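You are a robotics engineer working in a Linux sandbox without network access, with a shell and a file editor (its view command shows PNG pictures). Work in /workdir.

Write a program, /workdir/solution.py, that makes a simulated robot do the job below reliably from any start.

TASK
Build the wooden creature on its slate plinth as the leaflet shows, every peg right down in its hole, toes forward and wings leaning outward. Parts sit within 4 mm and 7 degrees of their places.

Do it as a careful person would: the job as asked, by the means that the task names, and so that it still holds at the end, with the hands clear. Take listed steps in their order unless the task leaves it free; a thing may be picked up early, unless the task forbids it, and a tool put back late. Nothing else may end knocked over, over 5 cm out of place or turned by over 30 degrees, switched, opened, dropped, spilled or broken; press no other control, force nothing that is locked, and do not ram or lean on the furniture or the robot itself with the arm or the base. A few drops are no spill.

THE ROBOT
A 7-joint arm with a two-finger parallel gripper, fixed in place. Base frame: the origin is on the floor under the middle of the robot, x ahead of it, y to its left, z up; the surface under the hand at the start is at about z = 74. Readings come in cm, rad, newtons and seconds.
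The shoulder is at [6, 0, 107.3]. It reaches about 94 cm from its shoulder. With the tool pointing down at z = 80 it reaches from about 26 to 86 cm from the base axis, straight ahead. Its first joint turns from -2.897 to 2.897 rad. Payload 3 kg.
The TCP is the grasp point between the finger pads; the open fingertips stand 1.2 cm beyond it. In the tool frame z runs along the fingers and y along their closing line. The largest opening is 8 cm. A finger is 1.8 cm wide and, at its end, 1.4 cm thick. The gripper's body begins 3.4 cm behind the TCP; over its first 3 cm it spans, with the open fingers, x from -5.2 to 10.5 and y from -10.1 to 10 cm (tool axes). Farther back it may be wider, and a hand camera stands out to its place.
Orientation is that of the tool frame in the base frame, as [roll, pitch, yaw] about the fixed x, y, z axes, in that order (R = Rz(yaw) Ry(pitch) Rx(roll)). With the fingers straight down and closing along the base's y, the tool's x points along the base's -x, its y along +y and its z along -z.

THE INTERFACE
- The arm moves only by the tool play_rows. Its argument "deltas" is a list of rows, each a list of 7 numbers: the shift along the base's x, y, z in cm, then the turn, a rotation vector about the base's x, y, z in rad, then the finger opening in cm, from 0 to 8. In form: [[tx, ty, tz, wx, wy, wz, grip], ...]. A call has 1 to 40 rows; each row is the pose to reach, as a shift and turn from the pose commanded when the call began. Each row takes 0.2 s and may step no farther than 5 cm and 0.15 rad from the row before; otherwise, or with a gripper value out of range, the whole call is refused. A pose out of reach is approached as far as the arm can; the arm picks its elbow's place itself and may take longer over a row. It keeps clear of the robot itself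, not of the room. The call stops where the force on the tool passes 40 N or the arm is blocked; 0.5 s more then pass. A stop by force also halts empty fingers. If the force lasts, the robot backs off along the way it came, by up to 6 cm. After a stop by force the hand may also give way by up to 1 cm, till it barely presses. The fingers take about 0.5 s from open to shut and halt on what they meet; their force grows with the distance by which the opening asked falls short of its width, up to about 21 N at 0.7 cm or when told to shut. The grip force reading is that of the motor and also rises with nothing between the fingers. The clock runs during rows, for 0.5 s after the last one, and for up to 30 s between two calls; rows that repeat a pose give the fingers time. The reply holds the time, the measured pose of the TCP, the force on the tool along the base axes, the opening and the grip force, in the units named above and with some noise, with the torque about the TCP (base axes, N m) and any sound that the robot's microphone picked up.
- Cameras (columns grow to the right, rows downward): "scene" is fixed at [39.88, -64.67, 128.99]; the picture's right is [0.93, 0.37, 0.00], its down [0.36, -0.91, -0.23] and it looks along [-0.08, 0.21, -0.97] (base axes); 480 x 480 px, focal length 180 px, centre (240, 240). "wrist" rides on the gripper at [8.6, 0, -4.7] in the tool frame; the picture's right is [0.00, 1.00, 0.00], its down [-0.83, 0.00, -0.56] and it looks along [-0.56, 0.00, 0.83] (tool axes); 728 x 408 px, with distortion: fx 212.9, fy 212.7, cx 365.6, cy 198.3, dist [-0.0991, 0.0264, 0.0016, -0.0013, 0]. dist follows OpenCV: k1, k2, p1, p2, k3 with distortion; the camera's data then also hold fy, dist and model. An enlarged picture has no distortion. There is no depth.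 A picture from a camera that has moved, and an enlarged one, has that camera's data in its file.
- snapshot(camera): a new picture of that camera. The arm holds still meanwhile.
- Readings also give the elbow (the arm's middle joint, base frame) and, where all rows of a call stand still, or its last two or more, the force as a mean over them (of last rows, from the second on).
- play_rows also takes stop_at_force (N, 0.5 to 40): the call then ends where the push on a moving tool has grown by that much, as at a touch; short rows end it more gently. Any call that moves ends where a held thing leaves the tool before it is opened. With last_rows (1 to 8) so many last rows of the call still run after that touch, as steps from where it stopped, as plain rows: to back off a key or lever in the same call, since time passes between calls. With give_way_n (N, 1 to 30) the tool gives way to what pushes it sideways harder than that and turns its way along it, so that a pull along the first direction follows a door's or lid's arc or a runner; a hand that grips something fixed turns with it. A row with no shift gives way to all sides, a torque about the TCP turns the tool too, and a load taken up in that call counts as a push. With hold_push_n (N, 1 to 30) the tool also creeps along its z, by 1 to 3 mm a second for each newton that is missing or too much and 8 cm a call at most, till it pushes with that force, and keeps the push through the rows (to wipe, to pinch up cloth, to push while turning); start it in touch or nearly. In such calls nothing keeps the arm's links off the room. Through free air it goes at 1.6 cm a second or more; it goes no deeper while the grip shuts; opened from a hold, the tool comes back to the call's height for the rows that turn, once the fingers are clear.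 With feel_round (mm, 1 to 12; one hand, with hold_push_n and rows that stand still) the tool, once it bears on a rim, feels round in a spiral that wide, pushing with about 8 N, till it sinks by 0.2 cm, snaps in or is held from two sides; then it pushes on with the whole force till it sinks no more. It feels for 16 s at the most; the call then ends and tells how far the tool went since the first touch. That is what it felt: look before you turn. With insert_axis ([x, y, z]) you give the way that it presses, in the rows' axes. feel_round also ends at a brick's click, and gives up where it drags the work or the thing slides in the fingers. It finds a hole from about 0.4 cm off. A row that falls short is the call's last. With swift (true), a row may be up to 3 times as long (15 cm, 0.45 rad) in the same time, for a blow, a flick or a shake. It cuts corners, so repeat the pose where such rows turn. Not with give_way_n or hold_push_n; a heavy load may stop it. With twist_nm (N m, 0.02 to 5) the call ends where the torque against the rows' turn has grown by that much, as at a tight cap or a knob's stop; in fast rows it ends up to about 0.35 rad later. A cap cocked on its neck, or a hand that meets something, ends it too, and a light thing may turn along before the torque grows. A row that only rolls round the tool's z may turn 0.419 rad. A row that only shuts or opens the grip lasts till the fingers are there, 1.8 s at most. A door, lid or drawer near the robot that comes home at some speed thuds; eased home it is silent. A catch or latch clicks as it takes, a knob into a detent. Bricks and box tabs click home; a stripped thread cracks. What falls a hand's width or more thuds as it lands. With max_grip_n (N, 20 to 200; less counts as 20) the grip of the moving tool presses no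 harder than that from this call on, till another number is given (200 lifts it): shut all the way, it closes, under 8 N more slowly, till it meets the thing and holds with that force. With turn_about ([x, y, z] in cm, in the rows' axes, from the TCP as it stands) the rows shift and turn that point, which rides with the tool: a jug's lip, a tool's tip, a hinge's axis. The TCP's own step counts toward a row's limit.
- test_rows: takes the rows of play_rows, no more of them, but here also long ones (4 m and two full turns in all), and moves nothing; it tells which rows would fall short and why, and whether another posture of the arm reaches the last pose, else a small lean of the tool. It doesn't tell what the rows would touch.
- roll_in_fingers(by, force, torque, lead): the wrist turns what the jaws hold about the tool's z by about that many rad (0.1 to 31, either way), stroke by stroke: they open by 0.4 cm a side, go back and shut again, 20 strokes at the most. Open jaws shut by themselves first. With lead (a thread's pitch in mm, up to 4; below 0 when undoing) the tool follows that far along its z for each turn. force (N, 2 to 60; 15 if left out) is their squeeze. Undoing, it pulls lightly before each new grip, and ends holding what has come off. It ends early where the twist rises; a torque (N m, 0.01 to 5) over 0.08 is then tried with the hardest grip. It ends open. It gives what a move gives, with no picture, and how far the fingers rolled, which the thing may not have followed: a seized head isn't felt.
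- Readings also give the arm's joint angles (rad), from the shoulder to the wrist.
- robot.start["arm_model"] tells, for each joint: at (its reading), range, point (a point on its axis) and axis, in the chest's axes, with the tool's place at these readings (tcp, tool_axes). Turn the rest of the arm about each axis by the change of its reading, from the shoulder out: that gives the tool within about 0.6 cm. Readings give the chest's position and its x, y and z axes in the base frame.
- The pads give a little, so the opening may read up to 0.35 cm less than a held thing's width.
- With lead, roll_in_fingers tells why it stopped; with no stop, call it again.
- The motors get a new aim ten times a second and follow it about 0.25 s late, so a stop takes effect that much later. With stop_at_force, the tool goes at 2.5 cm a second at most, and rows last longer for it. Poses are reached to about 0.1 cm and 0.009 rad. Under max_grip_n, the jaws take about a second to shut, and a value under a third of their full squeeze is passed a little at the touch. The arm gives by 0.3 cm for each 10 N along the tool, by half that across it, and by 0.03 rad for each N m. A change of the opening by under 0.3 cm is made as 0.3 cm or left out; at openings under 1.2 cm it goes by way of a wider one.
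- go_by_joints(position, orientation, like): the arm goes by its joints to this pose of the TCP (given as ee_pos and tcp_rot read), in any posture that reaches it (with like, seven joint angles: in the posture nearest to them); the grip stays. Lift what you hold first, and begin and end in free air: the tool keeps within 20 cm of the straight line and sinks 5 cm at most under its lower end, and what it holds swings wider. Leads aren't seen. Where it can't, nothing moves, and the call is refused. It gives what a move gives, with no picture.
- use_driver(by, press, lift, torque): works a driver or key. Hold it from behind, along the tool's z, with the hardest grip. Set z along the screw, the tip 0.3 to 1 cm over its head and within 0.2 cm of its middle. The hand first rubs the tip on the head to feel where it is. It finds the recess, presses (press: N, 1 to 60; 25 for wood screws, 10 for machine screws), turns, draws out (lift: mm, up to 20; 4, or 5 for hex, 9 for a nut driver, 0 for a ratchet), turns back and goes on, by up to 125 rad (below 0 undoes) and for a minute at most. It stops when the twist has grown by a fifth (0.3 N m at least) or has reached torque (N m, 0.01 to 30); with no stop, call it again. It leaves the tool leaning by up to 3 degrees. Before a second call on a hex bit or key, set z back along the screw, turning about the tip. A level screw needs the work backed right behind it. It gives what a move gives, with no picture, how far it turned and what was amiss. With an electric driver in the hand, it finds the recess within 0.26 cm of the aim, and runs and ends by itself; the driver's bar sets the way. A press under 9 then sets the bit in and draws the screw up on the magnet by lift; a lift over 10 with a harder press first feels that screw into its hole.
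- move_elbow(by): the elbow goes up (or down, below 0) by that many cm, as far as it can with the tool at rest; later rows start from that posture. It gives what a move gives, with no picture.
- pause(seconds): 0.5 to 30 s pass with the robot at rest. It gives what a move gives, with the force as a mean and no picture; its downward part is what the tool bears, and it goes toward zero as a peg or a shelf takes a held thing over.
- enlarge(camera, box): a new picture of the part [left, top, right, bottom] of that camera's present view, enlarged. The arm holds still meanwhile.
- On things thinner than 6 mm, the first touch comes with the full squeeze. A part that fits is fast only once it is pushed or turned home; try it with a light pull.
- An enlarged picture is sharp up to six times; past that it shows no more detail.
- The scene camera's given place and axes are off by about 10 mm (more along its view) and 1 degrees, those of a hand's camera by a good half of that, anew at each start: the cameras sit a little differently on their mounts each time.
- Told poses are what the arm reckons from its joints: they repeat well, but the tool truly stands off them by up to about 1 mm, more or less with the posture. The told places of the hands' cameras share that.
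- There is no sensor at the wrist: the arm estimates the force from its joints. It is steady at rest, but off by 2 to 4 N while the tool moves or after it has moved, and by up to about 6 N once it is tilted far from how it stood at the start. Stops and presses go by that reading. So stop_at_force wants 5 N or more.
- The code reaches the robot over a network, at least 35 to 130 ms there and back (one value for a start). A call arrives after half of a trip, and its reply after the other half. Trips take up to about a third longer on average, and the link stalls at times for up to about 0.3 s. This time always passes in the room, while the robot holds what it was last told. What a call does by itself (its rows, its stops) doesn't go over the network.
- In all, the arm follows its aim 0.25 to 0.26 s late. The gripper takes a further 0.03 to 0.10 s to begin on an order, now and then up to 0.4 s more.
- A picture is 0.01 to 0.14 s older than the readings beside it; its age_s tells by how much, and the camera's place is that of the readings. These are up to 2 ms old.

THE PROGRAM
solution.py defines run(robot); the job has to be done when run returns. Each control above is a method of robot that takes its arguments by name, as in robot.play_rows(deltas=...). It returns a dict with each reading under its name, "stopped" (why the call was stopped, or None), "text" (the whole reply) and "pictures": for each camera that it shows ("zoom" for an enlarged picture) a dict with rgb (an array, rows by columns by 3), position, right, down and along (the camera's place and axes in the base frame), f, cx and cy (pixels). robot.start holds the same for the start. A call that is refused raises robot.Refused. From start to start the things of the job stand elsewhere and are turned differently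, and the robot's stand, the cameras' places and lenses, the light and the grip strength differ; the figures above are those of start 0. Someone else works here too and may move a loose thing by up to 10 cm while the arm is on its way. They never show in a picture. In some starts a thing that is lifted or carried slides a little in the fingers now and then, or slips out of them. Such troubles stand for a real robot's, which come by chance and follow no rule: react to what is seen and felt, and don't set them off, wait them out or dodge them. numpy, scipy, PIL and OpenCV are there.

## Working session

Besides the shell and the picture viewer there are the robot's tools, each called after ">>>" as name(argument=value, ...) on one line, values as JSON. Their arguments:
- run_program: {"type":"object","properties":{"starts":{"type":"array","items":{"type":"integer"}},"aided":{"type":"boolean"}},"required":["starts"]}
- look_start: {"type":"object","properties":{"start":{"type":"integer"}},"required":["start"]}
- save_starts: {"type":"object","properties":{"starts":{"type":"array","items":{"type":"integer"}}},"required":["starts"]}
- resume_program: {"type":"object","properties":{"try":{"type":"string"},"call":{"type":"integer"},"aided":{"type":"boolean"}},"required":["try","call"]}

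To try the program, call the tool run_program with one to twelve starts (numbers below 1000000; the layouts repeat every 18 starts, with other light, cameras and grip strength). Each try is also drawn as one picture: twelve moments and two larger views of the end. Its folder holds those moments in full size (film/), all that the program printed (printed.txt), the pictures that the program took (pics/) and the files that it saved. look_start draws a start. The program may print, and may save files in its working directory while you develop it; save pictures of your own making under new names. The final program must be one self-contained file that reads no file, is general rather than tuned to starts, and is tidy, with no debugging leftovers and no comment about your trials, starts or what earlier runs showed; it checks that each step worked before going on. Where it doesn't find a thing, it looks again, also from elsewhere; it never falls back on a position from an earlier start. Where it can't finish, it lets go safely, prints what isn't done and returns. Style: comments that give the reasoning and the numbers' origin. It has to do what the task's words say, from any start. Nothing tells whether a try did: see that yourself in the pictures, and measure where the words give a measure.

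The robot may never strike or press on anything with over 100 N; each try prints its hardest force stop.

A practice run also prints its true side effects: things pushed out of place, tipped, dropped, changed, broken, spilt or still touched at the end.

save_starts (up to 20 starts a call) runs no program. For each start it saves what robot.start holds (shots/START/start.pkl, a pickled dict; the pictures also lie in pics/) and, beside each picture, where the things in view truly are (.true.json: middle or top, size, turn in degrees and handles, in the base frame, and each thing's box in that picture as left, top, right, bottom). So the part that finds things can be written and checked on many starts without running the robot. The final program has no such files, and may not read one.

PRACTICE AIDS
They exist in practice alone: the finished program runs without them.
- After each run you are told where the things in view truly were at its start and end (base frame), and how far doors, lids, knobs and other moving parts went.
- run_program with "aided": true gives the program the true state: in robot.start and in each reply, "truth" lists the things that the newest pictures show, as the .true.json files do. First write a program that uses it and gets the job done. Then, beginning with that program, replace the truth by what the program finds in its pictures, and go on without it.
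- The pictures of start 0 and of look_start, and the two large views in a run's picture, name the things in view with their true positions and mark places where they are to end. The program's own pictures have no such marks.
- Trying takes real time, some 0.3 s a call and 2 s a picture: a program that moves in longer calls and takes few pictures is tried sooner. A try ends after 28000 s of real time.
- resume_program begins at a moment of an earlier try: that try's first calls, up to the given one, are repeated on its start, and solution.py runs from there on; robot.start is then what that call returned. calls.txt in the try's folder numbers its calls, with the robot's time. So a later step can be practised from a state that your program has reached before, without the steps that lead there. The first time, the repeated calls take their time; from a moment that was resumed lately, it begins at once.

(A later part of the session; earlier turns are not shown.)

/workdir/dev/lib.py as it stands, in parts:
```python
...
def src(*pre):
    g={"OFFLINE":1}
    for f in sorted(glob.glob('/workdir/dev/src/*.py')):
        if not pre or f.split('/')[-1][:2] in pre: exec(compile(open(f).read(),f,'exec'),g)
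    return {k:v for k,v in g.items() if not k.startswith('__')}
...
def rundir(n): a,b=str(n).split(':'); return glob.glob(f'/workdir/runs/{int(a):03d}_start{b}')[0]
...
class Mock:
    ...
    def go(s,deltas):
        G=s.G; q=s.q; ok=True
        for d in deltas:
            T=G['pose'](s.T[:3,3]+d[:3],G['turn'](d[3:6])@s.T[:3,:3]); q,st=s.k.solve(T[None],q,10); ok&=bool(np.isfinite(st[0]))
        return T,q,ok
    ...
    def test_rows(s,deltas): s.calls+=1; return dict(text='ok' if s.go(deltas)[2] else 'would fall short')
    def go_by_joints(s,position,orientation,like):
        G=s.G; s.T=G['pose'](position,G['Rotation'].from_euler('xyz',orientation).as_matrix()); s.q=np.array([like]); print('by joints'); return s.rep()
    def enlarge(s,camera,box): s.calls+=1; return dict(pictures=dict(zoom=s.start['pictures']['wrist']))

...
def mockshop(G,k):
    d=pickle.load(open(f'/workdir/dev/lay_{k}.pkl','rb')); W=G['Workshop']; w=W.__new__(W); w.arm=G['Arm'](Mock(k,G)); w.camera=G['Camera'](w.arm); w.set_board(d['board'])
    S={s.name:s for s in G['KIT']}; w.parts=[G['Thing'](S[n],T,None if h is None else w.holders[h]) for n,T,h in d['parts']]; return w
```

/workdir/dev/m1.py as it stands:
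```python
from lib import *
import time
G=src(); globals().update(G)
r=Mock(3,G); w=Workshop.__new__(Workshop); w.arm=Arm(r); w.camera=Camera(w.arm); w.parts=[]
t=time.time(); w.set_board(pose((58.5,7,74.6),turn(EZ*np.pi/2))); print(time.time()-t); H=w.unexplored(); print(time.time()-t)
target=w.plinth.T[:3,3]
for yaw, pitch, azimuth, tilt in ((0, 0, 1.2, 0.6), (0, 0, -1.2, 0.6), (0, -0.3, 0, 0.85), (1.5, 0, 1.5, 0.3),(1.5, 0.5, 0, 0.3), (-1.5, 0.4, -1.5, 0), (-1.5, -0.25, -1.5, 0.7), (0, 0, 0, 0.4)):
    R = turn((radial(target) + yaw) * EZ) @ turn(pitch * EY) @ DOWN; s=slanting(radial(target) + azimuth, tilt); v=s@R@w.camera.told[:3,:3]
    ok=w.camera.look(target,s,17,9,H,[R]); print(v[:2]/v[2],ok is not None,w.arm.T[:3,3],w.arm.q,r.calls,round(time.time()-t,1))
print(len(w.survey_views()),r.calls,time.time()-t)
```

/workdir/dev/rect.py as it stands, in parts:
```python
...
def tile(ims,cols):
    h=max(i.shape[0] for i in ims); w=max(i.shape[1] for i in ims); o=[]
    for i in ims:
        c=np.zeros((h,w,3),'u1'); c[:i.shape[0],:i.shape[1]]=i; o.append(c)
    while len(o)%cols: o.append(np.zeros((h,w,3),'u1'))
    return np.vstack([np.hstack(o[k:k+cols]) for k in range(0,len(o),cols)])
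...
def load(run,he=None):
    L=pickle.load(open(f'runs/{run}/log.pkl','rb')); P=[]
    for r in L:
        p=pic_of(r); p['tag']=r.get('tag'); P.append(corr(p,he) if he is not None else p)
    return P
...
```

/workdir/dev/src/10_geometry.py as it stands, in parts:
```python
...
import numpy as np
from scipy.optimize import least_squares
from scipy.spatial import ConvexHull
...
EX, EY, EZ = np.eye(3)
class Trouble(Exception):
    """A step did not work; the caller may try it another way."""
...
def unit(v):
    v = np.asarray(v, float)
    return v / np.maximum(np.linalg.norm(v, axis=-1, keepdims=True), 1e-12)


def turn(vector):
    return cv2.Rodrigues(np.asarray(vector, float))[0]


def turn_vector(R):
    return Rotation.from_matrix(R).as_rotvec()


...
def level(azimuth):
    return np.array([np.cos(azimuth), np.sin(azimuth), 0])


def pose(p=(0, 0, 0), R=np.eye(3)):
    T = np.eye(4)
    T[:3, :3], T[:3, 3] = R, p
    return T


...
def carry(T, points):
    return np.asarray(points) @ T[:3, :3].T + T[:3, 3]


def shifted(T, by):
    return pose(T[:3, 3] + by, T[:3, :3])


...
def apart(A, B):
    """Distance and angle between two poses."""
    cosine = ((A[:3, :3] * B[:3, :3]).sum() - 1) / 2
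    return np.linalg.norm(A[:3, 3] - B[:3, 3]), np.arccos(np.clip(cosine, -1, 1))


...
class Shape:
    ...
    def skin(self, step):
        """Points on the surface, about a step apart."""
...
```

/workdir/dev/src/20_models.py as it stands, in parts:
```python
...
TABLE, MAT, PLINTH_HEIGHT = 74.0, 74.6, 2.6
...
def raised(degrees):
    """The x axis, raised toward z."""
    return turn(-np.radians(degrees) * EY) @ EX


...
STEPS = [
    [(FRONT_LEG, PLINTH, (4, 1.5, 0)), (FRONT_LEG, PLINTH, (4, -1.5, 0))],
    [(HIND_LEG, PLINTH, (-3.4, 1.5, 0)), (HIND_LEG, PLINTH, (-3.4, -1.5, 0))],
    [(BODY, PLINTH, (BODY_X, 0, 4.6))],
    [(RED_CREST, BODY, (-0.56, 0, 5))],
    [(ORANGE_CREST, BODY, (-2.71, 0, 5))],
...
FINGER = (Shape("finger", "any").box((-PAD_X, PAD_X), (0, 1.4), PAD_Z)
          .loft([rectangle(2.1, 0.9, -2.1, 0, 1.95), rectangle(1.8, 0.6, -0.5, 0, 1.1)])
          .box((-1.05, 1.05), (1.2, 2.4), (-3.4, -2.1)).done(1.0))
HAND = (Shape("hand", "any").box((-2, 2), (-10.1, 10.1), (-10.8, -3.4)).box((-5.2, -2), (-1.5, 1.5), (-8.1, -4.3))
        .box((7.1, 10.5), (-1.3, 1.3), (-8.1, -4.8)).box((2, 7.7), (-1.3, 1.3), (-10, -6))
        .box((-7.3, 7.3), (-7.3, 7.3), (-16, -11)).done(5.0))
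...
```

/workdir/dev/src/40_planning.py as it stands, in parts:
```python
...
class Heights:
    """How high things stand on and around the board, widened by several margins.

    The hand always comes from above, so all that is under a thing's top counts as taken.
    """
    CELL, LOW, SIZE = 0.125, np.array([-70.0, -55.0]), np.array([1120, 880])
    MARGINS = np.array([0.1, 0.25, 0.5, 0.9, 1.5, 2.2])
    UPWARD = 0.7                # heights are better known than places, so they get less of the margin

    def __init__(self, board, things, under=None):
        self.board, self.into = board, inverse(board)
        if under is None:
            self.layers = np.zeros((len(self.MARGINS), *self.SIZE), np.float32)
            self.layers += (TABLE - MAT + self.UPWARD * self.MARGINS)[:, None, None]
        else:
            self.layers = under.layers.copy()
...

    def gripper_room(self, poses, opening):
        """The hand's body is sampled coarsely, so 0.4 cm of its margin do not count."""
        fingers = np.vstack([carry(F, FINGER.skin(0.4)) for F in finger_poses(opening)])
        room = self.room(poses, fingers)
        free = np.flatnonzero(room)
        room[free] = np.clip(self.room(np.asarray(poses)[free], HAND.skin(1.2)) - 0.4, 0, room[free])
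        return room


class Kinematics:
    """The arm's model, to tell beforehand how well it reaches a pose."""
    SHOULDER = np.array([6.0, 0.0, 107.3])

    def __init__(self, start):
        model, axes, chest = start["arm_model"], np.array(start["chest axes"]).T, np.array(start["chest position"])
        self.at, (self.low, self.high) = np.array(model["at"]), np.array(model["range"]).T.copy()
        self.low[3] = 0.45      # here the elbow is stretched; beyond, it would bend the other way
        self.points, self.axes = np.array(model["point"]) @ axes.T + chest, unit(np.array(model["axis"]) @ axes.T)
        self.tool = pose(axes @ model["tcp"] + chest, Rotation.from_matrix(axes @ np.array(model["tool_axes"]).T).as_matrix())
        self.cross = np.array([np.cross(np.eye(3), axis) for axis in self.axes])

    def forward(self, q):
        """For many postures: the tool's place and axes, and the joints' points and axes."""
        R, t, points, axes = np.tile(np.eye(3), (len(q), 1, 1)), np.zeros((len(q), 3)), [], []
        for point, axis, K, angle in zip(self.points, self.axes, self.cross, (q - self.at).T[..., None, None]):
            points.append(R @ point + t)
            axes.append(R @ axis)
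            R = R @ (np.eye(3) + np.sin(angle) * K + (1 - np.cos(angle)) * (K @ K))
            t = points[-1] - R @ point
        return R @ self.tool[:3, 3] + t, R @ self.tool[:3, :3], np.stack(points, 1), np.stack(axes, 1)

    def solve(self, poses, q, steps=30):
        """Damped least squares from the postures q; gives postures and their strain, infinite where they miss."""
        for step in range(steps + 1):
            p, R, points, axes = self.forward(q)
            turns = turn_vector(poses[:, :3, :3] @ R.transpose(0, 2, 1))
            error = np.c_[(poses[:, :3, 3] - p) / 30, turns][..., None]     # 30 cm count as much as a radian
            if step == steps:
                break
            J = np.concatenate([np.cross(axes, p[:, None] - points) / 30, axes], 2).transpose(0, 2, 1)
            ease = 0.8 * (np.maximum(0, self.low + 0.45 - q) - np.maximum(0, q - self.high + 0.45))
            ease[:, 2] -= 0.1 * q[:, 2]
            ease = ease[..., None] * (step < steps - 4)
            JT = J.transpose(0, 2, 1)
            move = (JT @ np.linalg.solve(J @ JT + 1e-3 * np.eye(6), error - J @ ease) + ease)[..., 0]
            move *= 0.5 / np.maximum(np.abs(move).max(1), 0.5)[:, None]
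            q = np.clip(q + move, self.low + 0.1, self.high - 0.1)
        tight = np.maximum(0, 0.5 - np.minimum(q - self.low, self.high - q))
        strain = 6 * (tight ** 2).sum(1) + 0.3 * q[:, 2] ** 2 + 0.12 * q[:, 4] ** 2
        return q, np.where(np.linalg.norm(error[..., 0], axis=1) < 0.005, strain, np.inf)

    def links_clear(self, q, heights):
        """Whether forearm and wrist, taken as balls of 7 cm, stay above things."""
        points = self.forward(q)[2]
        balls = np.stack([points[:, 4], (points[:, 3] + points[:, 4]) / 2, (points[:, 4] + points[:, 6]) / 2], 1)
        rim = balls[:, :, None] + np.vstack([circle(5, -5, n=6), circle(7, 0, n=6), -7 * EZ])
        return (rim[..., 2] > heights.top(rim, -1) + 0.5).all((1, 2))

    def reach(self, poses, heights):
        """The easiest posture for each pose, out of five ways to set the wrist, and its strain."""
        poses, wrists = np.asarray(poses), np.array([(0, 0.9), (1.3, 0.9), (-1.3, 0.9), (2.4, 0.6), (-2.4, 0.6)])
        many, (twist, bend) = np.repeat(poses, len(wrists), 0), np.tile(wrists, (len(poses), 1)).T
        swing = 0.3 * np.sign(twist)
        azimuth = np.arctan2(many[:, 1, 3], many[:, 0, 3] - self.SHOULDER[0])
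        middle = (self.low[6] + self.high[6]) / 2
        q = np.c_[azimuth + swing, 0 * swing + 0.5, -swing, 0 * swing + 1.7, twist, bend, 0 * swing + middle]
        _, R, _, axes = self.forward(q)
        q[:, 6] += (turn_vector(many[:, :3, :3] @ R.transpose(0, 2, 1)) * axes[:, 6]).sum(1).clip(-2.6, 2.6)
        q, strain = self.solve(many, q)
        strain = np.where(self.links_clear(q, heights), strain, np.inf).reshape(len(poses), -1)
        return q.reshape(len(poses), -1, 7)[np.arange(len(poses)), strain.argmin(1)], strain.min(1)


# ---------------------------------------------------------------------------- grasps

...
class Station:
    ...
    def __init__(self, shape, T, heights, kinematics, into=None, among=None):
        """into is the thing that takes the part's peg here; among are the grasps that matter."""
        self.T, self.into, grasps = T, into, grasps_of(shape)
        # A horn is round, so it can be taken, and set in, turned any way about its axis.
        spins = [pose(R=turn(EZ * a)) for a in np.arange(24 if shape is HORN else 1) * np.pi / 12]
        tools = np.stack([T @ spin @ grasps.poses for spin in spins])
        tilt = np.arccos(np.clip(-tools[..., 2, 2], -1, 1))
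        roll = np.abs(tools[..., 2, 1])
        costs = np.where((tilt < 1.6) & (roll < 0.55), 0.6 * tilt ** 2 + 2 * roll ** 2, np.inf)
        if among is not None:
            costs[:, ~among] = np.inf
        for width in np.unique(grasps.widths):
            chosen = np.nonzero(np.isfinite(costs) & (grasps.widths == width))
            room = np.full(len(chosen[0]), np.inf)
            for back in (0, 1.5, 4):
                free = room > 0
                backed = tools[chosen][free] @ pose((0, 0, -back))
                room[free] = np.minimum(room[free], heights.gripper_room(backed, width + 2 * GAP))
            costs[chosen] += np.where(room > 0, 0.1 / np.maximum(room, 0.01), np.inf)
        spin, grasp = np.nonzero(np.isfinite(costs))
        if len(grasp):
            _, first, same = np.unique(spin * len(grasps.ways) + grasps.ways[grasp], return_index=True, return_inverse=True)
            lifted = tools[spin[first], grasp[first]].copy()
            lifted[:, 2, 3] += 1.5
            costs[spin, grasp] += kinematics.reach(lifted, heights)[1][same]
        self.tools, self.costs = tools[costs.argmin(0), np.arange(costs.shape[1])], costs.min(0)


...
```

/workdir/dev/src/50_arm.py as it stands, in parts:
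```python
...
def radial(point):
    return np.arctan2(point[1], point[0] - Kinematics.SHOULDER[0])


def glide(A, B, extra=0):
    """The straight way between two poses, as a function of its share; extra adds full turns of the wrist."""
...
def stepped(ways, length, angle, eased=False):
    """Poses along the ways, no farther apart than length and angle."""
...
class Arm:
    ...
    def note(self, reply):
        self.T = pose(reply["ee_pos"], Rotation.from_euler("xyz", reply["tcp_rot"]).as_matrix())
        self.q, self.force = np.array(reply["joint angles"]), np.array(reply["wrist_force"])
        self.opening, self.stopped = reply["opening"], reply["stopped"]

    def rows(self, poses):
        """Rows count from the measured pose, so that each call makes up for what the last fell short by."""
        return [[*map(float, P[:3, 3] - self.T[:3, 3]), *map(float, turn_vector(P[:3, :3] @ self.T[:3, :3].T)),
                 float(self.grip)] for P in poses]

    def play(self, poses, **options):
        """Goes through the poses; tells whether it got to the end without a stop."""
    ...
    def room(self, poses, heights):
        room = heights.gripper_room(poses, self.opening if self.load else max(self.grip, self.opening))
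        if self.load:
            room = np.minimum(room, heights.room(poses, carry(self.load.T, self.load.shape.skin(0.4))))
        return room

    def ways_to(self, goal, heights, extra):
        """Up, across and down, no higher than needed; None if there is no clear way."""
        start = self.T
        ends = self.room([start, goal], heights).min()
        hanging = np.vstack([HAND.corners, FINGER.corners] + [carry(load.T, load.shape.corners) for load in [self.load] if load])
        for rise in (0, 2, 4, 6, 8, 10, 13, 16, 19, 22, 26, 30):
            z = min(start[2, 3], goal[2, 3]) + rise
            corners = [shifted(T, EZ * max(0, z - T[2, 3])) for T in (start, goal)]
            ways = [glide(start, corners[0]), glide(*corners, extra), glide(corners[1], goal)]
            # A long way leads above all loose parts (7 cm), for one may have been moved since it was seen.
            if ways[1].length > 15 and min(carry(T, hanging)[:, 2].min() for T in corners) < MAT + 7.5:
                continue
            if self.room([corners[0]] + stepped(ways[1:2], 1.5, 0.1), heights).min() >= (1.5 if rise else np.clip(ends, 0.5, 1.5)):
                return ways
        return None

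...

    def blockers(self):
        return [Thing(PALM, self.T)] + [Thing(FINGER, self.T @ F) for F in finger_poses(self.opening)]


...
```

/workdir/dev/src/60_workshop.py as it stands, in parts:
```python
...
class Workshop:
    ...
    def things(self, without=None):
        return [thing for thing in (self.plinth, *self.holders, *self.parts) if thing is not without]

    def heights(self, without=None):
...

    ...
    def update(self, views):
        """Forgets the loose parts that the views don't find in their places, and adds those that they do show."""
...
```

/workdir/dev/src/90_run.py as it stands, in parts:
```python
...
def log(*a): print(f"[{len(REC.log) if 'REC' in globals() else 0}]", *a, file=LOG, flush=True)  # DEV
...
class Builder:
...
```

View /workdir/dev/t.png

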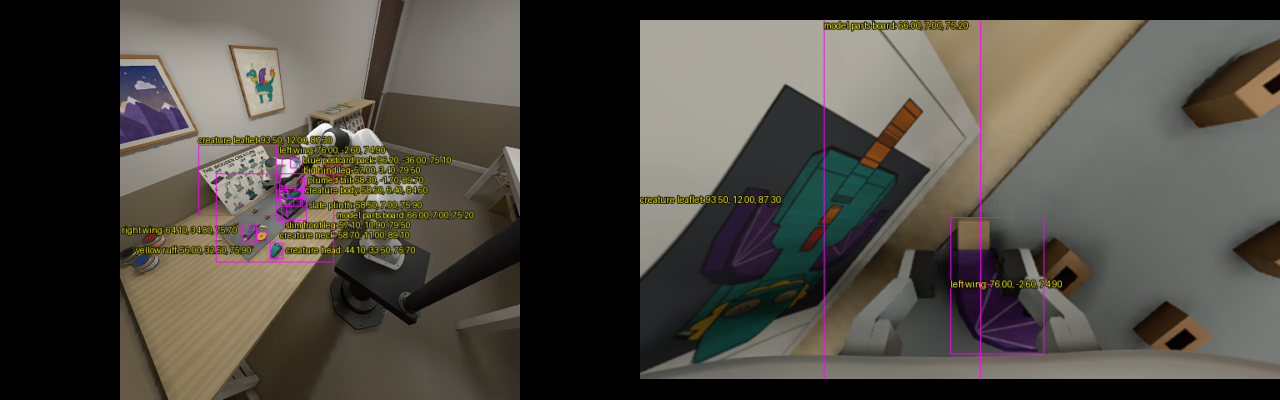

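```bash
cd /workdir/dev; cat > ik1.py <<'E'
from lib import *
G=src(); globals().update(G)
L=pickle.load(open(rundir('14:3')+'/rec.pkl','rb')); k=Kinematics(L[0][2])
print(L[0][2]['arm_model']['range']); print([r['text'] for n,kw,r in L if n=='test_rows'][5][:600])
last=L[0][2]; D=[]
for i,(n,kw,r) in enumerate(L):
    if isinstance(r,str) or r.get('ee_pos') is None or n=='test_rows': continue
    if n=='play_rows' and len(kw['deltas'])>8:
        T=pose(last['ee_pos'],Rotation.from_euler('xyz',last['tcp_rot']).as_matrix()); q=np.array([last['joint angles']])
        P=[pose(T[:3,3]+d[:3],turn(d[3:6])@T[:3,:3]) for d in kw['deltas']]
        D.append((i,q[0],P,np.array(r['joint angles'])))
        for p in P[::3]+P[-1:]: q,s=k.solve(p[None],q,8)
        e=q[0]-r['joint angles']
        if len(D)%5==0 or abs(e[2])>.3: print(i,np.round(last['joint angles'],2),np.round(r['joint angles'],2),'pred q3',q[0,2].round(2))
    last=r
pickle.dump(D,open('ikdata.pkl','wb'))
E
python ik1.py
```

```text
[[-2.86234, 2.86234], [-1.72788, 1.72788], [-2.86234, 2.86234], [0.10472, 3.03687], [-2.86234, 2.86234], [-0.57596, 3.12414], [-3.64774, 2.07694]]
every row is in reach
36 [-0.15  0.56 -0.17  1.57  0.1   1.02 -0.34] [ 0.16  0.46 -0.07  1.73  0.04  0.95  0.08] pred q3 -0.01
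73 [ 0.02  1.07  0.41  1.29  0.19  0.96 -1.92] [ 0.19  0.97 -0.06  1.25  0.16  1.96  0.12] pred q3 -0.12
100 [ 0.06  0.5  -0.09  2.19  0.26  0.1  -0.2 ] [-0.44  0.54  0.32  1.92  0.22  0.49 -1.08] pred q3 0.29
132 [ 0.56  0.5   0.3   2.15 -0.26  0.53  0.05] [ 0.2   0.8   0.81  1.98 -0.62  1.05 -2.4 ] pred q3 0.36
145 [ 0.16  0.86  0.85  1.99 -0.67  1.08 -2.69] [ 0.55  1.07  0.12  1.22 -0.96  1.76 -0.62] pred q3 -0.13
179 [-0.2   0.7   0.57  1.9  -0.61  0.68 -0.82] [-0.17  0.43  0.35  2.2  -0.31  0.56  0.42] pred q3 0.05
186 [-0.16  0.44  0.34  2.2  -0.32  0.56  0.43] [-0.15  0.47  0.32  2.19 -0.34  0.53  0.44] pred q3 0.14
210 [-0.57  1.04  0.51  1.13 -0.22  0.81 -0.79] [-0.61  1.09  0.64  1.17 -0.65  1.07 -2.33] pred q3 0.23
218 [-0.61  1.11  0.62  1.17 -0.65  1.05 -2.34] [-0.63  0.49  0.66  2.23 -0.55  0.57 -1.12] pred q3 0.15
222 [-0.63  0.5   0.65  2.23 -0.56  0.56 -1.12] [-0.6   0.53  0.62  2.22 -0.6   0.54 -1.1 ] pred q3 0.28
258 [-0.26  0.83  0.49  1.58 -0.48  0.85 -0.74] [-0.35  0.3   0.39  2.36 -0.24  0.51  0.24] pred q3 0.07
297 [-0.83  0.5   0.51  2.3  -0.56  0.46 -1.44] [-0.62  0.36  0.74  2.28 -0.43  0.63 -1.13] pred q3 0.29
302 [-0.6   0.38  0.72  2.27 -0.44  0.63 -1.12] [-0.59  0.39  0.7   2.27 -0.46  0.62 -1.11] pred q3 0.29
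308 [-0.6   0.34  0.72  2.28 -0.4   0.64 -1.14] [-0.21  0.38  0.52  1.97 -0.24  0.85  0.31] pred q3 0.14
337 [-0.95  0.76  0.58  1.82 -0.59  0.73 -1.62] [-0.81  0.3   0.93  2.29 -0.37  0.7  -1.2 ] pred q3 0.21
344 [-0.81  0.31  0.92  2.28 -0.38  0.7  -1.2 ] [-0.76  0.36  0.86  2.28 -0.44  0.66 -1.16] pred q3 0.19
355 [-0.72  0.11  0.95  2.4  -0.13  0.68 -0.57] [-0.43  0.42  0.72  1.97 -0.36  0.88  0.36] pred q3 0.36
368 [-0.97  0.64  0.41  1.85 -0.37  0.72  0.12] [-1.28  0.67  0.77  2.12 -0.77  0.65 -1.53] pred q3 0.4
376 [-1.27  0.68  0.76  2.12 -0.77  0.64 -1.54] [-1.    0.38  1.07  2.29 -0.5   0.72 -1.16] pred q3 0.29
383 [-0.98  0.39  1.05  2.28 -0.51  0.73 -1.14] [-0.93  0.44  0.99  2.28 -0.57  0.69 -1.11] pred q3 0.24
394 [-0.93  0.16  1.13  2.41 -0.23  0.67 -0.5 ] [-0.54  0.45  0.8   1.98 -0.42  0.88  0.4 ] pred q3 0.43
407 [-0.54  1.03  0.53  1.07 -0.49  1.16  0.09] [-0.37  0.9   0.52  1.52 -1.09  1.12 -0.92] pred q3 0.14
416 [-0.4   0.9   0.53  1.53 -1.11  1.11 -0.93] [-0.56  0.32  0.75  2.2  -0.88  1.03 -0.8 ] pred q3 0.18
422 [-0.55  0.33  0.74  2.2  -0.9   1.03 -0.79] [-0.53  0.38  0.72  2.19 -0.94  1.02 -0.75] pred q3 0.12
427 [-0.52  0.32  0.75  2.18 -0.88  1.05 -0.78] [-0.44  0.51  0.63  1.74 -0.23  1.33  0.3 ] pred q3 0.12
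430 [-0.44  0.51  0.63  1.74 -0.23  1.33  0.3 ] [-0.68 -0.1   0.69  2.52  0.16  0.36 -0.11] pred q3 0.25
446 [ 0.12  1.08  0.52  1.13 -0.53  1.06  0.32] [-0.69  0.97  0.97  1.84 -0.58  0.69 -1.07] pred q3 0.57
458 [-0.55  1.09  0.87  1.75 -0.65  0.6  -1.02] [-0.16  1.08  0.59  0.98 -0.1   2.32  0.46] pred q3 0.03
462 [-0.15  1.1   0.58  0.96 -0.1   2.33  0.46] [-0.15  1.13  0.57  0.96 -0.11  2.3   0.44] pred q3 0.07
467 [ 0.01  1.36  0.52  0.44 -0.13  2.54  0.41] [-0.29  0.63  0.75  1.7  -0.35  1.34  0.36] pred q3 0.27
470 [-0.29  0.63  0.75  1.7  -0.35  1.34  0.36] [-0.68  0.02  0.9   2.48 -0.05  0.3   0.04] pred q3 0.34
486 [-0.41  1.11  0.48  1.02 -0.48  1.11  0.08] [-0.46  0.95  0.56  1.57 -1.24  0.75 -1.49] pred q3 0.13
492 [-0.44  0.94  0.55  1.57 -1.23  0.75 -1.49] [-0.47  0.92  0.48  1.07 -0.4   1.24 -0.02] pred q3 0.03
501 [-0.2   1.12  0.49  1.01 -0.49  1.11  0.26] [-0.46  0.72  0.36  1.77 -0.37  0.72  0.93] pred q3 0.14
508 [-0.4   1.1   0.45  1.02 -0.45  1.11  0.07] [-0.44  0.95  0.54  1.57 -1.22  0.73 -1.51] pred q3 0.13
514 [-0.43  0.92  0.52  1.58 -1.22  0.72 -1.49] [-0.46  0.92  0.46  1.06 -0.38  1.24 -0.03] pred q3 0.03
530 [-0.38  1.1   0.43  1.02 -0.44  1.1   0.07] [-0.41  0.92  0.5   1.58 -1.19  0.72 -1.51] pred q3 0.12
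536 [-0.42  0.92  0.52  1.57 -1.2   0.72 -1.51] [-0.44  0.92  0.44  1.06 -0.37  1.23 -0.04] pred q3 0.03
552 [-0.38  1.09  0.42  1.03 -0.42  1.1   0.06] [-0.4   0.93  0.48  1.57 -1.18  0.7  -1.52] pred q3 0.12
558 [-0.41  0.92  0.49  1.57 -1.18  0.71 -1.5 ] [-0.44  0.91  0.44  1.06 -0.36  1.24 -0.04] pred q3 0.02
574 [-0.36  1.09  0.38  1.03 -0.38  1.09  0.05] [-0.4   0.92  0.47  1.58 -1.16  0.69 -1.53] pred q3 0.12
580 [-0.4   0.91  0.49  1.58 -1.18  0.7  -1.52] [-0.44  0.9   0.42  1.07 -0.35  1.23 -0.04] pred q3 0.02
589 [-0.15  1.1   0.4   1.02 -0.4   1.09  0.23] [-0.38  0.7   0.28  1.78 -0.27  0.71  0.87] pred q3 0.09
596 [-0.35  1.09  0.37  1.03 -0.38  1.09  0.05] [-0.4   0.92  0.48  1.57 -1.17  0.71 -1.53] pred q3 0.11
```

View /workdir/runs/014_start3/film/11_806s.png

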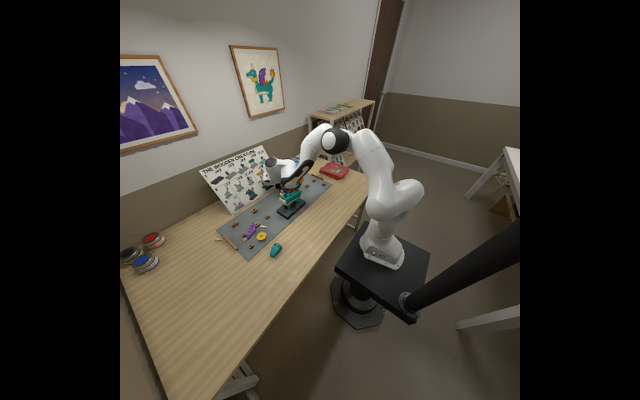

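```bash
cd /workdir/dev; cat > ik2.py <<'E'
from lib import *
G=src(); globals().update(G)
L0=pickle.load(open(rundir('14:3')+'/rec.pkl','rb'))[0][2]; k=Kinematics(L0)
D=pickle.load(open('ikdata.pkl','rb')); n=max(len(d[2]) for d in D)
q0=np.array([d[1] for d in D]); q1=np.array([d[3] for d in D]); P=np.array([d[2]+[d[2][-1]]*(n-len(d[2])) for d in D]); live=np.array([[j<len(d[2]) for j in range(n)] for d in D])
mid=(k.low+k.high)/2
def sim(x,mode):
    W=np.exp(np.r_[0,x[:6]]); g=x[6:13]; b=x[13:20]; q=q0.copy()
    for j in range(n):
        for it in range(2):
            p,R,pts,ax=k.forward(q); e=np.c_[(P[:,j,:3,3]-p)/30,turn_vector(P[:,j,:3,:3]@R.transpose(0,2,1))][...,None]
            J=np.concatenate([np.cross(ax,p[:,None]-pts)/30,ax],2).transpose(0,2,1); JT=W[:,None]*J.transpose(0,2,1)
            ease=((b-g*q)*live[:,j,None]*(it==0))[...,None]
            q=q+(JT@np.linalg.solve(J@JT+1e-5*np.eye(6),e-J@ease)+ease)[...,0]
    return q
def rep(x):
    e=(sim(x,0)-q1)[:,2]; print('rms',e.std().round(3),'mean',e.mean().round(3),'pct',np.percentile(abs(e),[50,90,99,100]).round(3)); return e
e=rep(np.zeros(20))
r=least_squares(lambda x:np.r_[(sim(x,0)-q1)[:,[0,2,4]].ravel(),x[:6]*.01,x[6:]*.3],np.zeros(20),loss='soft_l1',f_scale=.02,max_nfev=15); print(np.exp(r.x[:6]),r.x[6:13],r.x[13:]); e=rep(r.x)
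for i in np.argsort(-abs(e))[:6]: print(D[i][0],e[i].round(2),q0[i],q1[i])
print(np.round(L0['joint angles'],2))
E
time python ik2.py
```

```text
rms 0.017 mean -0.0 pct [0.008 0.023 0.055 0.085]
[1.155 0.99  0.672 0.995 0.852 1.014] [ 0.     0.001  0.003 -0.024  0.003  0.007  0.002] [ 0.001 -0.     0.002 -0.049  0.004  0.012  0.005]
rms 0.013 mean -0.0 pct [0.007 0.018 0.046 0.048]
467 -0.05 [ 0.007  1.356  0.524  0.443 -0.134  2.543  0.41 ] [-0.29   0.632  0.752  1.695 -0.349  1.337  0.356]
27 0.05 [ 0.487  0.208 -0.222  2.285 -0.323  0.691  1.885] [ 0.154  0.279 -0.01   2.253 -0.007  0.609  0.012]
470 0.04 [-0.29   0.632  0.752  1.695 -0.349  1.337  0.356] [-0.677  0.016  0.901  2.478 -0.049  0.305  0.045]
413 -0.03 [-0.37   0.949  0.49   1.504 -1.114  1.08  -0.911] [-0.398  0.904  0.531  1.527 -1.107  1.114 -0.927]
317 0.03 [-0.435  0.365  0.45   1.979 -0.211  0.84  -0.007] [-0.457  0.817  0.202  1.468 -0.192  0.878  0.215]
308 0.02 [-0.595  0.337  0.721  2.278 -0.396  0.644 -1.145] [-0.209  0.379  0.522  1.974 -0.241  0.846  0.312]
[ 0.03 -0.26 -0.25  2.48 -0.08  0.91 -0.16]
real	0m12.572s
user	0m12.677s
sys	0m0.084s
```

```bash
cd /workdir/dev && python - <<'E'
p='src/40_planning.py'; s=open(p).read()
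s=s.replace('''    def gripper_room(self, poses, opening):''','''    @functools.cached_property
    def balls(self):
        """On a 1 cm grid, how low the middle of one of the arm's balls may come, for each of ARM_MARGINS."""
        tops = self.layers[0].reshape(self.SIZE[0] // 8, 8, -1, 8).max((1, 3))
        lows = []
        for radius in Kinematics.BALL + self.ARM_MARGINS:
            x, y = np.mgrid[-int(radius):int(radius) + 1, -int(radius):int(radius) + 1]
            squared = radius ** 2 - x ** 2 - y ** 2
            lows.append(grey_dilation(tops, footprint=squared > 0, structure=np.sqrt(np.abs(squared))))
        return np.array(lows)

    def arm_room(self, centres):
        """For each posture, how many of the margins all of its balls keep."""
        local = carry(self.into, centres)
        i, j = np.moveaxis(np.clip((local[..., :2] - self.LOW).astype(int), 0, self.SIZE // 8 - 1), -1, 0)
        return (local[..., 2] > self.balls[:, i, j]).all(-1).sum(0)

    def gripper_room(self, poses, opening):''')
s=s.replace('''    UPWARD = 0.7 ''','''    ARM_MARGINS = np.array([0.5, 1.5, 3.0])
    UPWARD = 0.7 ''')
a=s.index("class Kinematics:"); b=s.index("# ---------------------------------------------------------------------------- grasps")
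s=s[:a]+'''class Kinematics:
    """The arm's model, to tell beforehand how well it reaches a pose."""
    SHOULDER = np.array([6.0, 0.0, 107.3])
    BALL = 5.3                  # the links are covered with balls of this radius
    # The forearm's balls, back from the wrist and to the left: it bends round the wrist on that side.
    FOREARM = np.array([(38, 0), (32, 0), (26, 0), (21, 0.5), (16, 1.5), (16, 4.5), (11, 3), (11, 6), (5.5, 4.5),
                        (5.5, 7.5), (0, -1), (0, 4.5), (0, 8.5)])

    def __init__(self, start):
        model, axes, chest = start["arm_model"], np.array(start["chest axes"]).T, np.array(start["chest position"])
        self.at, (self.low, self.high) = np.array(model["at"]), np.array(model["range"]).T.copy()
        self.low[3] = 0.45      # here the elbow is stretched; beyond, it would bend the other way
        self.points, self.axes = np.array(model["point"]) @ axes.T + chest, unit(np.array(model["axis"]) @ axes.T)
        self.tool = pose(axes @ model["tcp"] + chest, Rotation.from_matrix(axes @ np.array(model["tool_axes"]).T).as_matrix())
        self.cross = np.array([np.cross(np.eye(3), axis) for axis in self.axes])
        _, _, (points,), (axes,) = self.forward(np.array([(0, 0.5, 0, 1.7, 0, 0.9, 0)]))
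        self.back, self.left = np.sign(axes[4] @ (points[3] - points[4])), np.sign(axes[5] @ EY)

    def forward(self, q):
        """For many postures: the tool's place and axes, and the joints' points and axes."""
        R, t, points, axes = np.tile(np.eye(3), (len(q), 1, 1)), np.zeros((len(q), 3)), [], []
        for point, axis, K, angle in zip(self.points, self.axes, self.cross, (q - self.at).T[..., None, None]):
            points.append(R @ point + t)
            axes.append(R @ axis)
            R = R @ (np.eye(3) + np.sin(angle) * K + (1 - np.cos(angle)) * (K @ K))
            t = points[-1] - R @ point
        return R @ self.tool[:3, 3] + t, R @ self.tool[:3, :3], np.stack(points, 1), np.stack(axes, 1)

    def solve(self, poses, q, steps, elbow_up=False):
        """Goes from the postures q by the least joint motion, as the robot does; also tells which got there."""
        for step in range(steps + 1):
            p, R, points, axes = self.forward(q)
            turns = turn_vector(poses[:, :3, :3] @ R.transpose(0, 2, 1))
            error = np.c_[(poses[:, :3, 3] - p) / 30, turns][..., None]     # 30 cm count as much as a radian
            if step == steps or not elbow_up and np.abs(error).max() < 1e-3:
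                break
            J = np.concatenate([np.cross(axes, p[:, None] - points) / 30, axes], 2).transpose(0, 2, 1)
            ease = np.zeros((len(q), 7, 1))
            if elbow_up and step < steps - 3:
                ease[:, :3, 0] = 0.1 * np.cross(axes[:, :3], points[:, 3:4] - points[:, :3])[..., 2]
            JT = J.transpose(0, 2, 1)
            inverted = JT @ np.linalg.inv(J @ JT + 1e-4 * np.eye(6))
            move = (inverted @ error + np.clip(ease - inverted @ (J @ ease), -0.2, 0.2))[..., 0]
            move *= 0.5 / np.maximum(np.abs(move).max(1), 0.5)[:, None]
            q = np.clip(q + move, self.low + 0.08, self.high - 0.08)
        return q, np.linalg.norm(error[..., 0], axis=1) < 0.005

    def strain(self, q, heights):
        """How near postures come to the joints' limits and the links to things; infinite where they would touch."""
        p, R, points, axes = self.forward(q)
        forearm = points[:, None, 4] + (self.FOREARM * (self.back, self.left)) @ axes[:, 4:6]
        wrist = p[:, None] - np.array([[17], [21], [25]]) * R[:, None, :, 2]
        near = np.array([np.inf, 1.5, 0.4, 0])[heights.arm_room(np.concatenate([forearm, wrist], 1))]
        tight = np.maximum(0, 0.5 - np.minimum(q - self.low, self.high - q))
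        return near + 6 * (tight ** 2).sum(1) + 0.12 * q[:, 4] ** 2

    def reach(self, poses, heights):
        """The easiest posture with the elbow up for each pose, out of three ways to set the wrist, and its strain."""
        poses, wrists = np.asarray(poses), np.array([(0, 0.9), (1.5, 0.9), (-1.5, 0.9)])
        many, (twist, bend) = np.repeat(poses, len(wrists), 0), np.tile(wrists, (len(poses), 1)).T
        azimuth = np.arctan2(many[:, 1, 3], many[:, 0, 3] - self.SHOULDER[0])
        q = np.tile([0, 0.5, 0, 1.7, 0, 0, (self.low[6] + self.high[6]) / 2], (len(many), 1))
        q[:, 0], q[:, 4], q[:, 5] = azimuth, twist, bend
        _, R, _, axes = self.forward(q)
        q[:, 6] += (turn_vector(many[:, :3, :3] @ R.transpose(0, 2, 1)) * axes[:, 6]).sum(1).clip(-2.6, 2.6)
        q, there = self.solve(many, q, 20, elbow_up=True)
        strain = np.where(there, self.strain(q, heights), np.inf).reshape(len(poses), -1)
        return q.reshape(len(poses), -1, 7)[np.arange(len(poses)), strain.argmin(1)], strain.min(1)


'''+s[b:]
s=s.replace('''            lifted[:, 2, 3] += 1.5
''','''            lifted[:, 2, 3] -= 0.3
''').replace("lifted","lowest")
open(p,'w').write(s)
p='src/10_geometry.py'; s=open(p).read()
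s=s.replace("from scipy.optimize","from scipy.ndimage import grey_dilation\nfrom scipy.optimize")
open(p,'w').write(s)

p='src/50_arm.py'; s=open(p).read()
a=s.index("    def ways_to(self"); b=s.index("    def blockers")
s=s[:a]+'''    def follow(self, q, ways):
        """The postures that the arm will pass through on the ways; None if it gets stuck."""
        postures = [q]
        for P in stepped(ways, 4, 0.25):
            (q,), (there,) = self.kinematics.solve(P[None], q[None], 6)
            if not there:
                return None
            postures.append(q)
        return np.array(postures)

    def plan_way(self, goal, heights, then, extra):
        """Up, across and down, no higher than needed. Gives a cost, the three ways, and whether to raise the elbow."""
        start, kinematics = self.T, self.kinematics
        ends = np.clip(self.room([start, goal], heights).min(), 0.5, 1.5)
        hanging = np.vstack([HAND.corners, FINGER.corners] + [carry(load.T, load.shape.corners) for load in [self.load] if load])
        onward = [glide(A, B) for A, B in zip([goal, *then], then)]
        for rise in (0, 2, 4, 6, 8, 10, 13, 16, 19, 22, 26, 30):
            z = min(start[2, 3], goal[2, 3]) + rise
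            corners = [shifted(T, EZ * max(0, z - T[2, 3])) for T in (start, goal)]
            ways = [glide(start, corners[0]), glide(*corners, extra), glide(corners[1], goal)]
            # A long way leads above all loose parts (7 cm), for one may have been moved since it was seen.
            if ways[1].length > 15 and min(carry(T, hanging)[:, 2].min() for T in corners) < MAT + 7.5:
                continue
            if self.room([corners[0]] + stepped(ways[1:2], 1.5, 0.1), heights).min() < (1.5 if rise else ends):
                continue
            up = self.follow(self.q, ways[:1])
            across = None if up is None or ways[1].angle > 5.8 else self.follow(up[-1], ways[1:2])
            if across is None:
                return None
            if not np.isfinite(kinematics.strain(across, heights).max()):
                continue
            # The elbow drifts aside as the arm moves about. Raised, it is where the planning takes it to be.
            (raised,), (fine,) = kinematics.solve(corners[1][None], across[-1:], 16, elbow_up=True)
            options = []
            for q, effort in [(across[-1], 0.3 * abs(raised[2] - across[-1, 2])), (raised, 0.06)][:1 + fine]:
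                down = self.follow(q, ways[2:] + onward)
                if down is not None:
                    strains = kinematics.strain(np.vstack([(q + across[-1]) / 2, down]), heights)
                    options.append(((strains.max() + strains[-1]) / 2 + effort + 0.2 * ways[1].angle, ways, q is raised))
            return min(options, key=lambda option: option[0], default=None)
        return None

    def in_reach(self, poses):
        """The robot's own verdict."""
        poses = poses[::-1][::len(poses) // 38 + 1][::-1]
        return not poses or "fall short" not in self.robot.test_rows(deltas=self.rows(poses))["text"]

    def run_along(self, ways, onward=()):
        if not self.in_reach(stepped([*ways, *onward], 8, 0.4)):
            return False
        if not self.play(stepped(ways, 3.0 if self.load else 4.5, 0.14, eased=True)):
            raise Trouble(f"the arm was stopped on its way ({self.stopped})")
        return True

    def go_by_rows(self, goal, heights, then=()):
        """Tries the wrist's turn both ways round; then are poses that have to be in reach afterwards."""
        options = []
        for extra in (0, 1):
            if not options or options[0][0] > 1.5:
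                options += filter(None, [self.plan_way(goal, heights, then, extra)])
        cost, ways, raise_elbow = min(options, key=lambda option: option[0], default=(np.inf, None, None))
        if not np.isfinite(cost):
            return False
        onward = [glide(A, B) for A, B in zip([goal, *then], then)]
        if not raise_elbow:
            return self.run_along(ways, onward)
        if not self.run_along(ways[:2]):
            return False
        before = self.q, self.T  # DEV
        self.note(self.robot.move_elbow(by=30))
        log("    elbow", np.round([before[0][2], self.q[2], self.kinematics.solve(self.T[None], before[0][None], 16, True)[0][0, 2]], 2), np.round(apart(before[1], self.T), 2), self.stopped or "")  # DEV
        down = self.follow(self.q, ways[2:] + onward)
        return (down is not None and np.isfinite(self.kinematics.strain(down, heights).max())
                and self.run_along(ways[2:], onward))

    def travel(self, goal, heights, then=()):
        """Goes to the goal, if need be by way of a change of posture high above the things."""
        if self.go_by_rows(goal, heights, then):
            return
        # Going by the joints may stray 20 cm sideways and 5 cm down, so it is done high up and near the robot.
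        def aloft(T):
            return [pose(Kinematics.SHOULDER + radius * level(radial(T[:3, 3])) + 5 * EZ, T[:3, :3]) for radius in (55, 45, 65)]

        log("    by joints")  # DEV
        if not any(self.go_by_rows(T, heights) for T in aloft(self.T)):
            raise Trouble("there is no way up")
        posture = self.kinematics.reach([[goal, *then][-1]], heights)[0][0]
        for T in aloft(goal):
            corner = shifted(goal, (T[2, 3] - goal[2, 3]) * EZ)
            back = self.follow(posture, [glide(goal, corner), glide(corner, T)])
            try:
                self.note(self.robot.go_by_joints(
                    position=T[:3, 3].tolist(), orientation=Rotation.from_matrix(T[:3, :3]).as_euler("xyz").tolist(),
                    like=(posture if back is None else back[-1]).tolist()))
            except self.robot.Refused:
                continue
            if self.go_by_rows(goal, heights, then):
                return
        raise Trouble("the arm finds no way there")

'''+s[b:]
open(p,'w').write(s)
p='lib.py'; s=open(p).read()
s=s.replace("q,st=s.k.solve(T[None],q,10); ok&=bool(np.isfinite(st[0]))","q,st=s.k.solve(T[None],q,10); ok&=bool(st[0])")
s=s.replace("    def enlarge(s,camera,box)","    def move_elbow(s,by): s.q=s.k.solve(s.T[None],s.q,20,True)[0]; return s.rep()\n    def enlarge(s,camera,box)")
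open(p,'w').write(s)
E
cat > ik3.py <<'E'
from lib import *
G=src(); globals().update(G)
L=pickle.load(open(rundir('14:3')+'/rec.pkl','rb')); k=Kinematics(L[0][2]); print(k.back,k.left)
w=mockshop(G,3); B=Builder(w)
for step in STEPS[:7]:
    for seat in step:
        shape,goal,bearer=B.goal(seat); t=[p for p in w.parts if p.shape is shape and not p.seat][0]; t.T,t.seat=goal,seat
H=w.heights()
for i in (588,589,596,598,599):
    r=L[i][2]
    if r.get('joint angles') is None: continue
    q=np.array([r['joint angles']]); p,R,points,axes=k.forward(q); f=(points[:,None,4]+(k.FOREARM*(k.back,k.left))@axes[:,4:6])[0]
    print(i,k.strain(q,H),{t.shape.name:round(float(np.linalg.norm(carry(t.T,t.shape.skin(.3))[:,None]-f,axis=2).min()-k.BALL),1) for t in w.parts if t.seat and 'leg' not in t.shape.name})
T=pose(r['ee_pos'],Rotation.from_euler('xyz',r['tcp_rot']).as_matrix())
for n in (4,6,8,12,16,20,30): print(n,k.solve(T[None],q,n,True))
print(k.reach([T],w.furniture))
E
python ik3.py; python m1.py; python rt2.py 3
```

```text
-1.0 1.0
589 [0.409] {'body': 10.3, 'tail': 2.9, 'neck': 11.3, 'red crest': 8.6, 'orange crest': 8.8}
596 [inf] {'body': 2.8, 'tail': -0.9, 'neck': 4.5, 'red crest': 0.5, 'orange crest': 1.0}
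598 [inf] {'body': 1.7, 'tail': -1.3, 'neck': 4.2, 'red crest': -0.2, 'orange crest': 0.0}
599 [inf] {'body': 0.8, 'tail': -1.8, 'neck': 4.3, 'red crest': -0.1, 'orange crest': -0.3}
4 (array([[-0.222,  0.929,  0.24 ,  1.527, -0.991,  0.574, -1.586]]), array([ True]))
6 (array([[-0.073,  0.907,  0.054,  1.548, -0.792,  0.492, -1.674]]), array([ True]))
8 (array([[-0.018,  0.905, -0.012,  1.557, -0.713,  0.466, -1.714]]), array([ True]))
12 (array([[ 0.015,  0.904, -0.051,  1.562, -0.663,  0.451, -1.74 ]]), array([ True]))
16 (array([[ 0.021,  0.905, -0.058,  1.563, -0.654,  0.449, -1.745]]), array([ True]))
20 (array([[ 0.022,  0.905, -0.06 ,  1.563, -0.652,  0.448, -1.746]]), array([ True]))
30 (array([[ 0.022,  0.905, -0.06 ,  1.563, -0.652,  0.448, -1.746]]), array([ True]))
(array([[ 0.024,  0.905, -0.063,  1.564, -0.648,  0.447, -1.748]]), array([0.05]))
0.14832830429077148
0.2889845371246338
[ 0.659 -0.37 ] True [64.367 -3.379 89.872] [ 0.112  0.347 -0.173  2.089  0.09   0.713 -0.251] 3 0.4
[-0.661 -0.37 ] True [61.445 18.531 89.872] [ 0.391  0.342 -0.07   2.089  0.036  0.711  0.166] 6 0.4
[-0.001 -0.047] True [52.505  6.189 89.191] [ 0.283  0.048 -0.143  2.691  0.04   0.103 -0.03 ] 9 0.4
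[-0.001 -0.306] True [58.282 10.71  88.781] [ 0.156  0.242  0.046  2.281 -0.018  0.618 -1.418] 12 0.5
[-0.31  -0.076] True [52.024 11.606 88.982] [ 0.424  0.181 -0.047  2.352 -0.621  0.879 -0.788] 15 0.5
[0]     elbow [-0.25 -0.   -0.03] [0. 0.] 
[-0.001 -0.2  ] True [59.748  0.891 90.504] [-0.076  0.272 -0.002  2.164  0.504  0.888  0.932] 20 0.6
[-0.001 -0.148] True [58.22   8.301 87.85 ] [ 0.363  0.262 -0.162  2.288 -0.36   0.627  1.87 ] 23 0.6
[-0.001 -0.2  ] True [60.603  7.269 88.198] [-0.022  0.298  0.153  2.22  -0.076  0.628  0.053] 26 0.7
[0]     elbow [-0.24 -0.01 -0.03] [0. 0.] 
7 48 1.1574060916900635
3 front leg 1 11.7 p0 g0.7 l1.0 t8/7 c0.2/0.2 table | 8.1 p0 g0.8 l1.1 t30/60 c0.6/0.8 holder | 2.9 p1 g0.2 l0.2 t0/0 c0.1/0.1 plinth 25s
3 front leg 0 6.7 p0 g0.8 l1.1 t31/60 c1.2/1.7 plinth 1s
3 tail 0 5.7 p0 g0.7 l0.4 t31/30 c1.9/0.4 body 1s
3 left wing 0 NONE here 0 there 1043 9s
3 right wing 0 6.7 p3 g1.8 l1.9 t37/60 c0.8/0.8 body 1s
3 horn 1 11.5 p0 g1.3 l1.1 t14/16 c0.6/0.5 table | 6.6 p0 g1.0 l0.9 t10/83 c1.0/1.7 head 34s
3 horn 0 6.4 p0 g0.8 l0.8 t5/90 c0.4/2.4 head 3s
```

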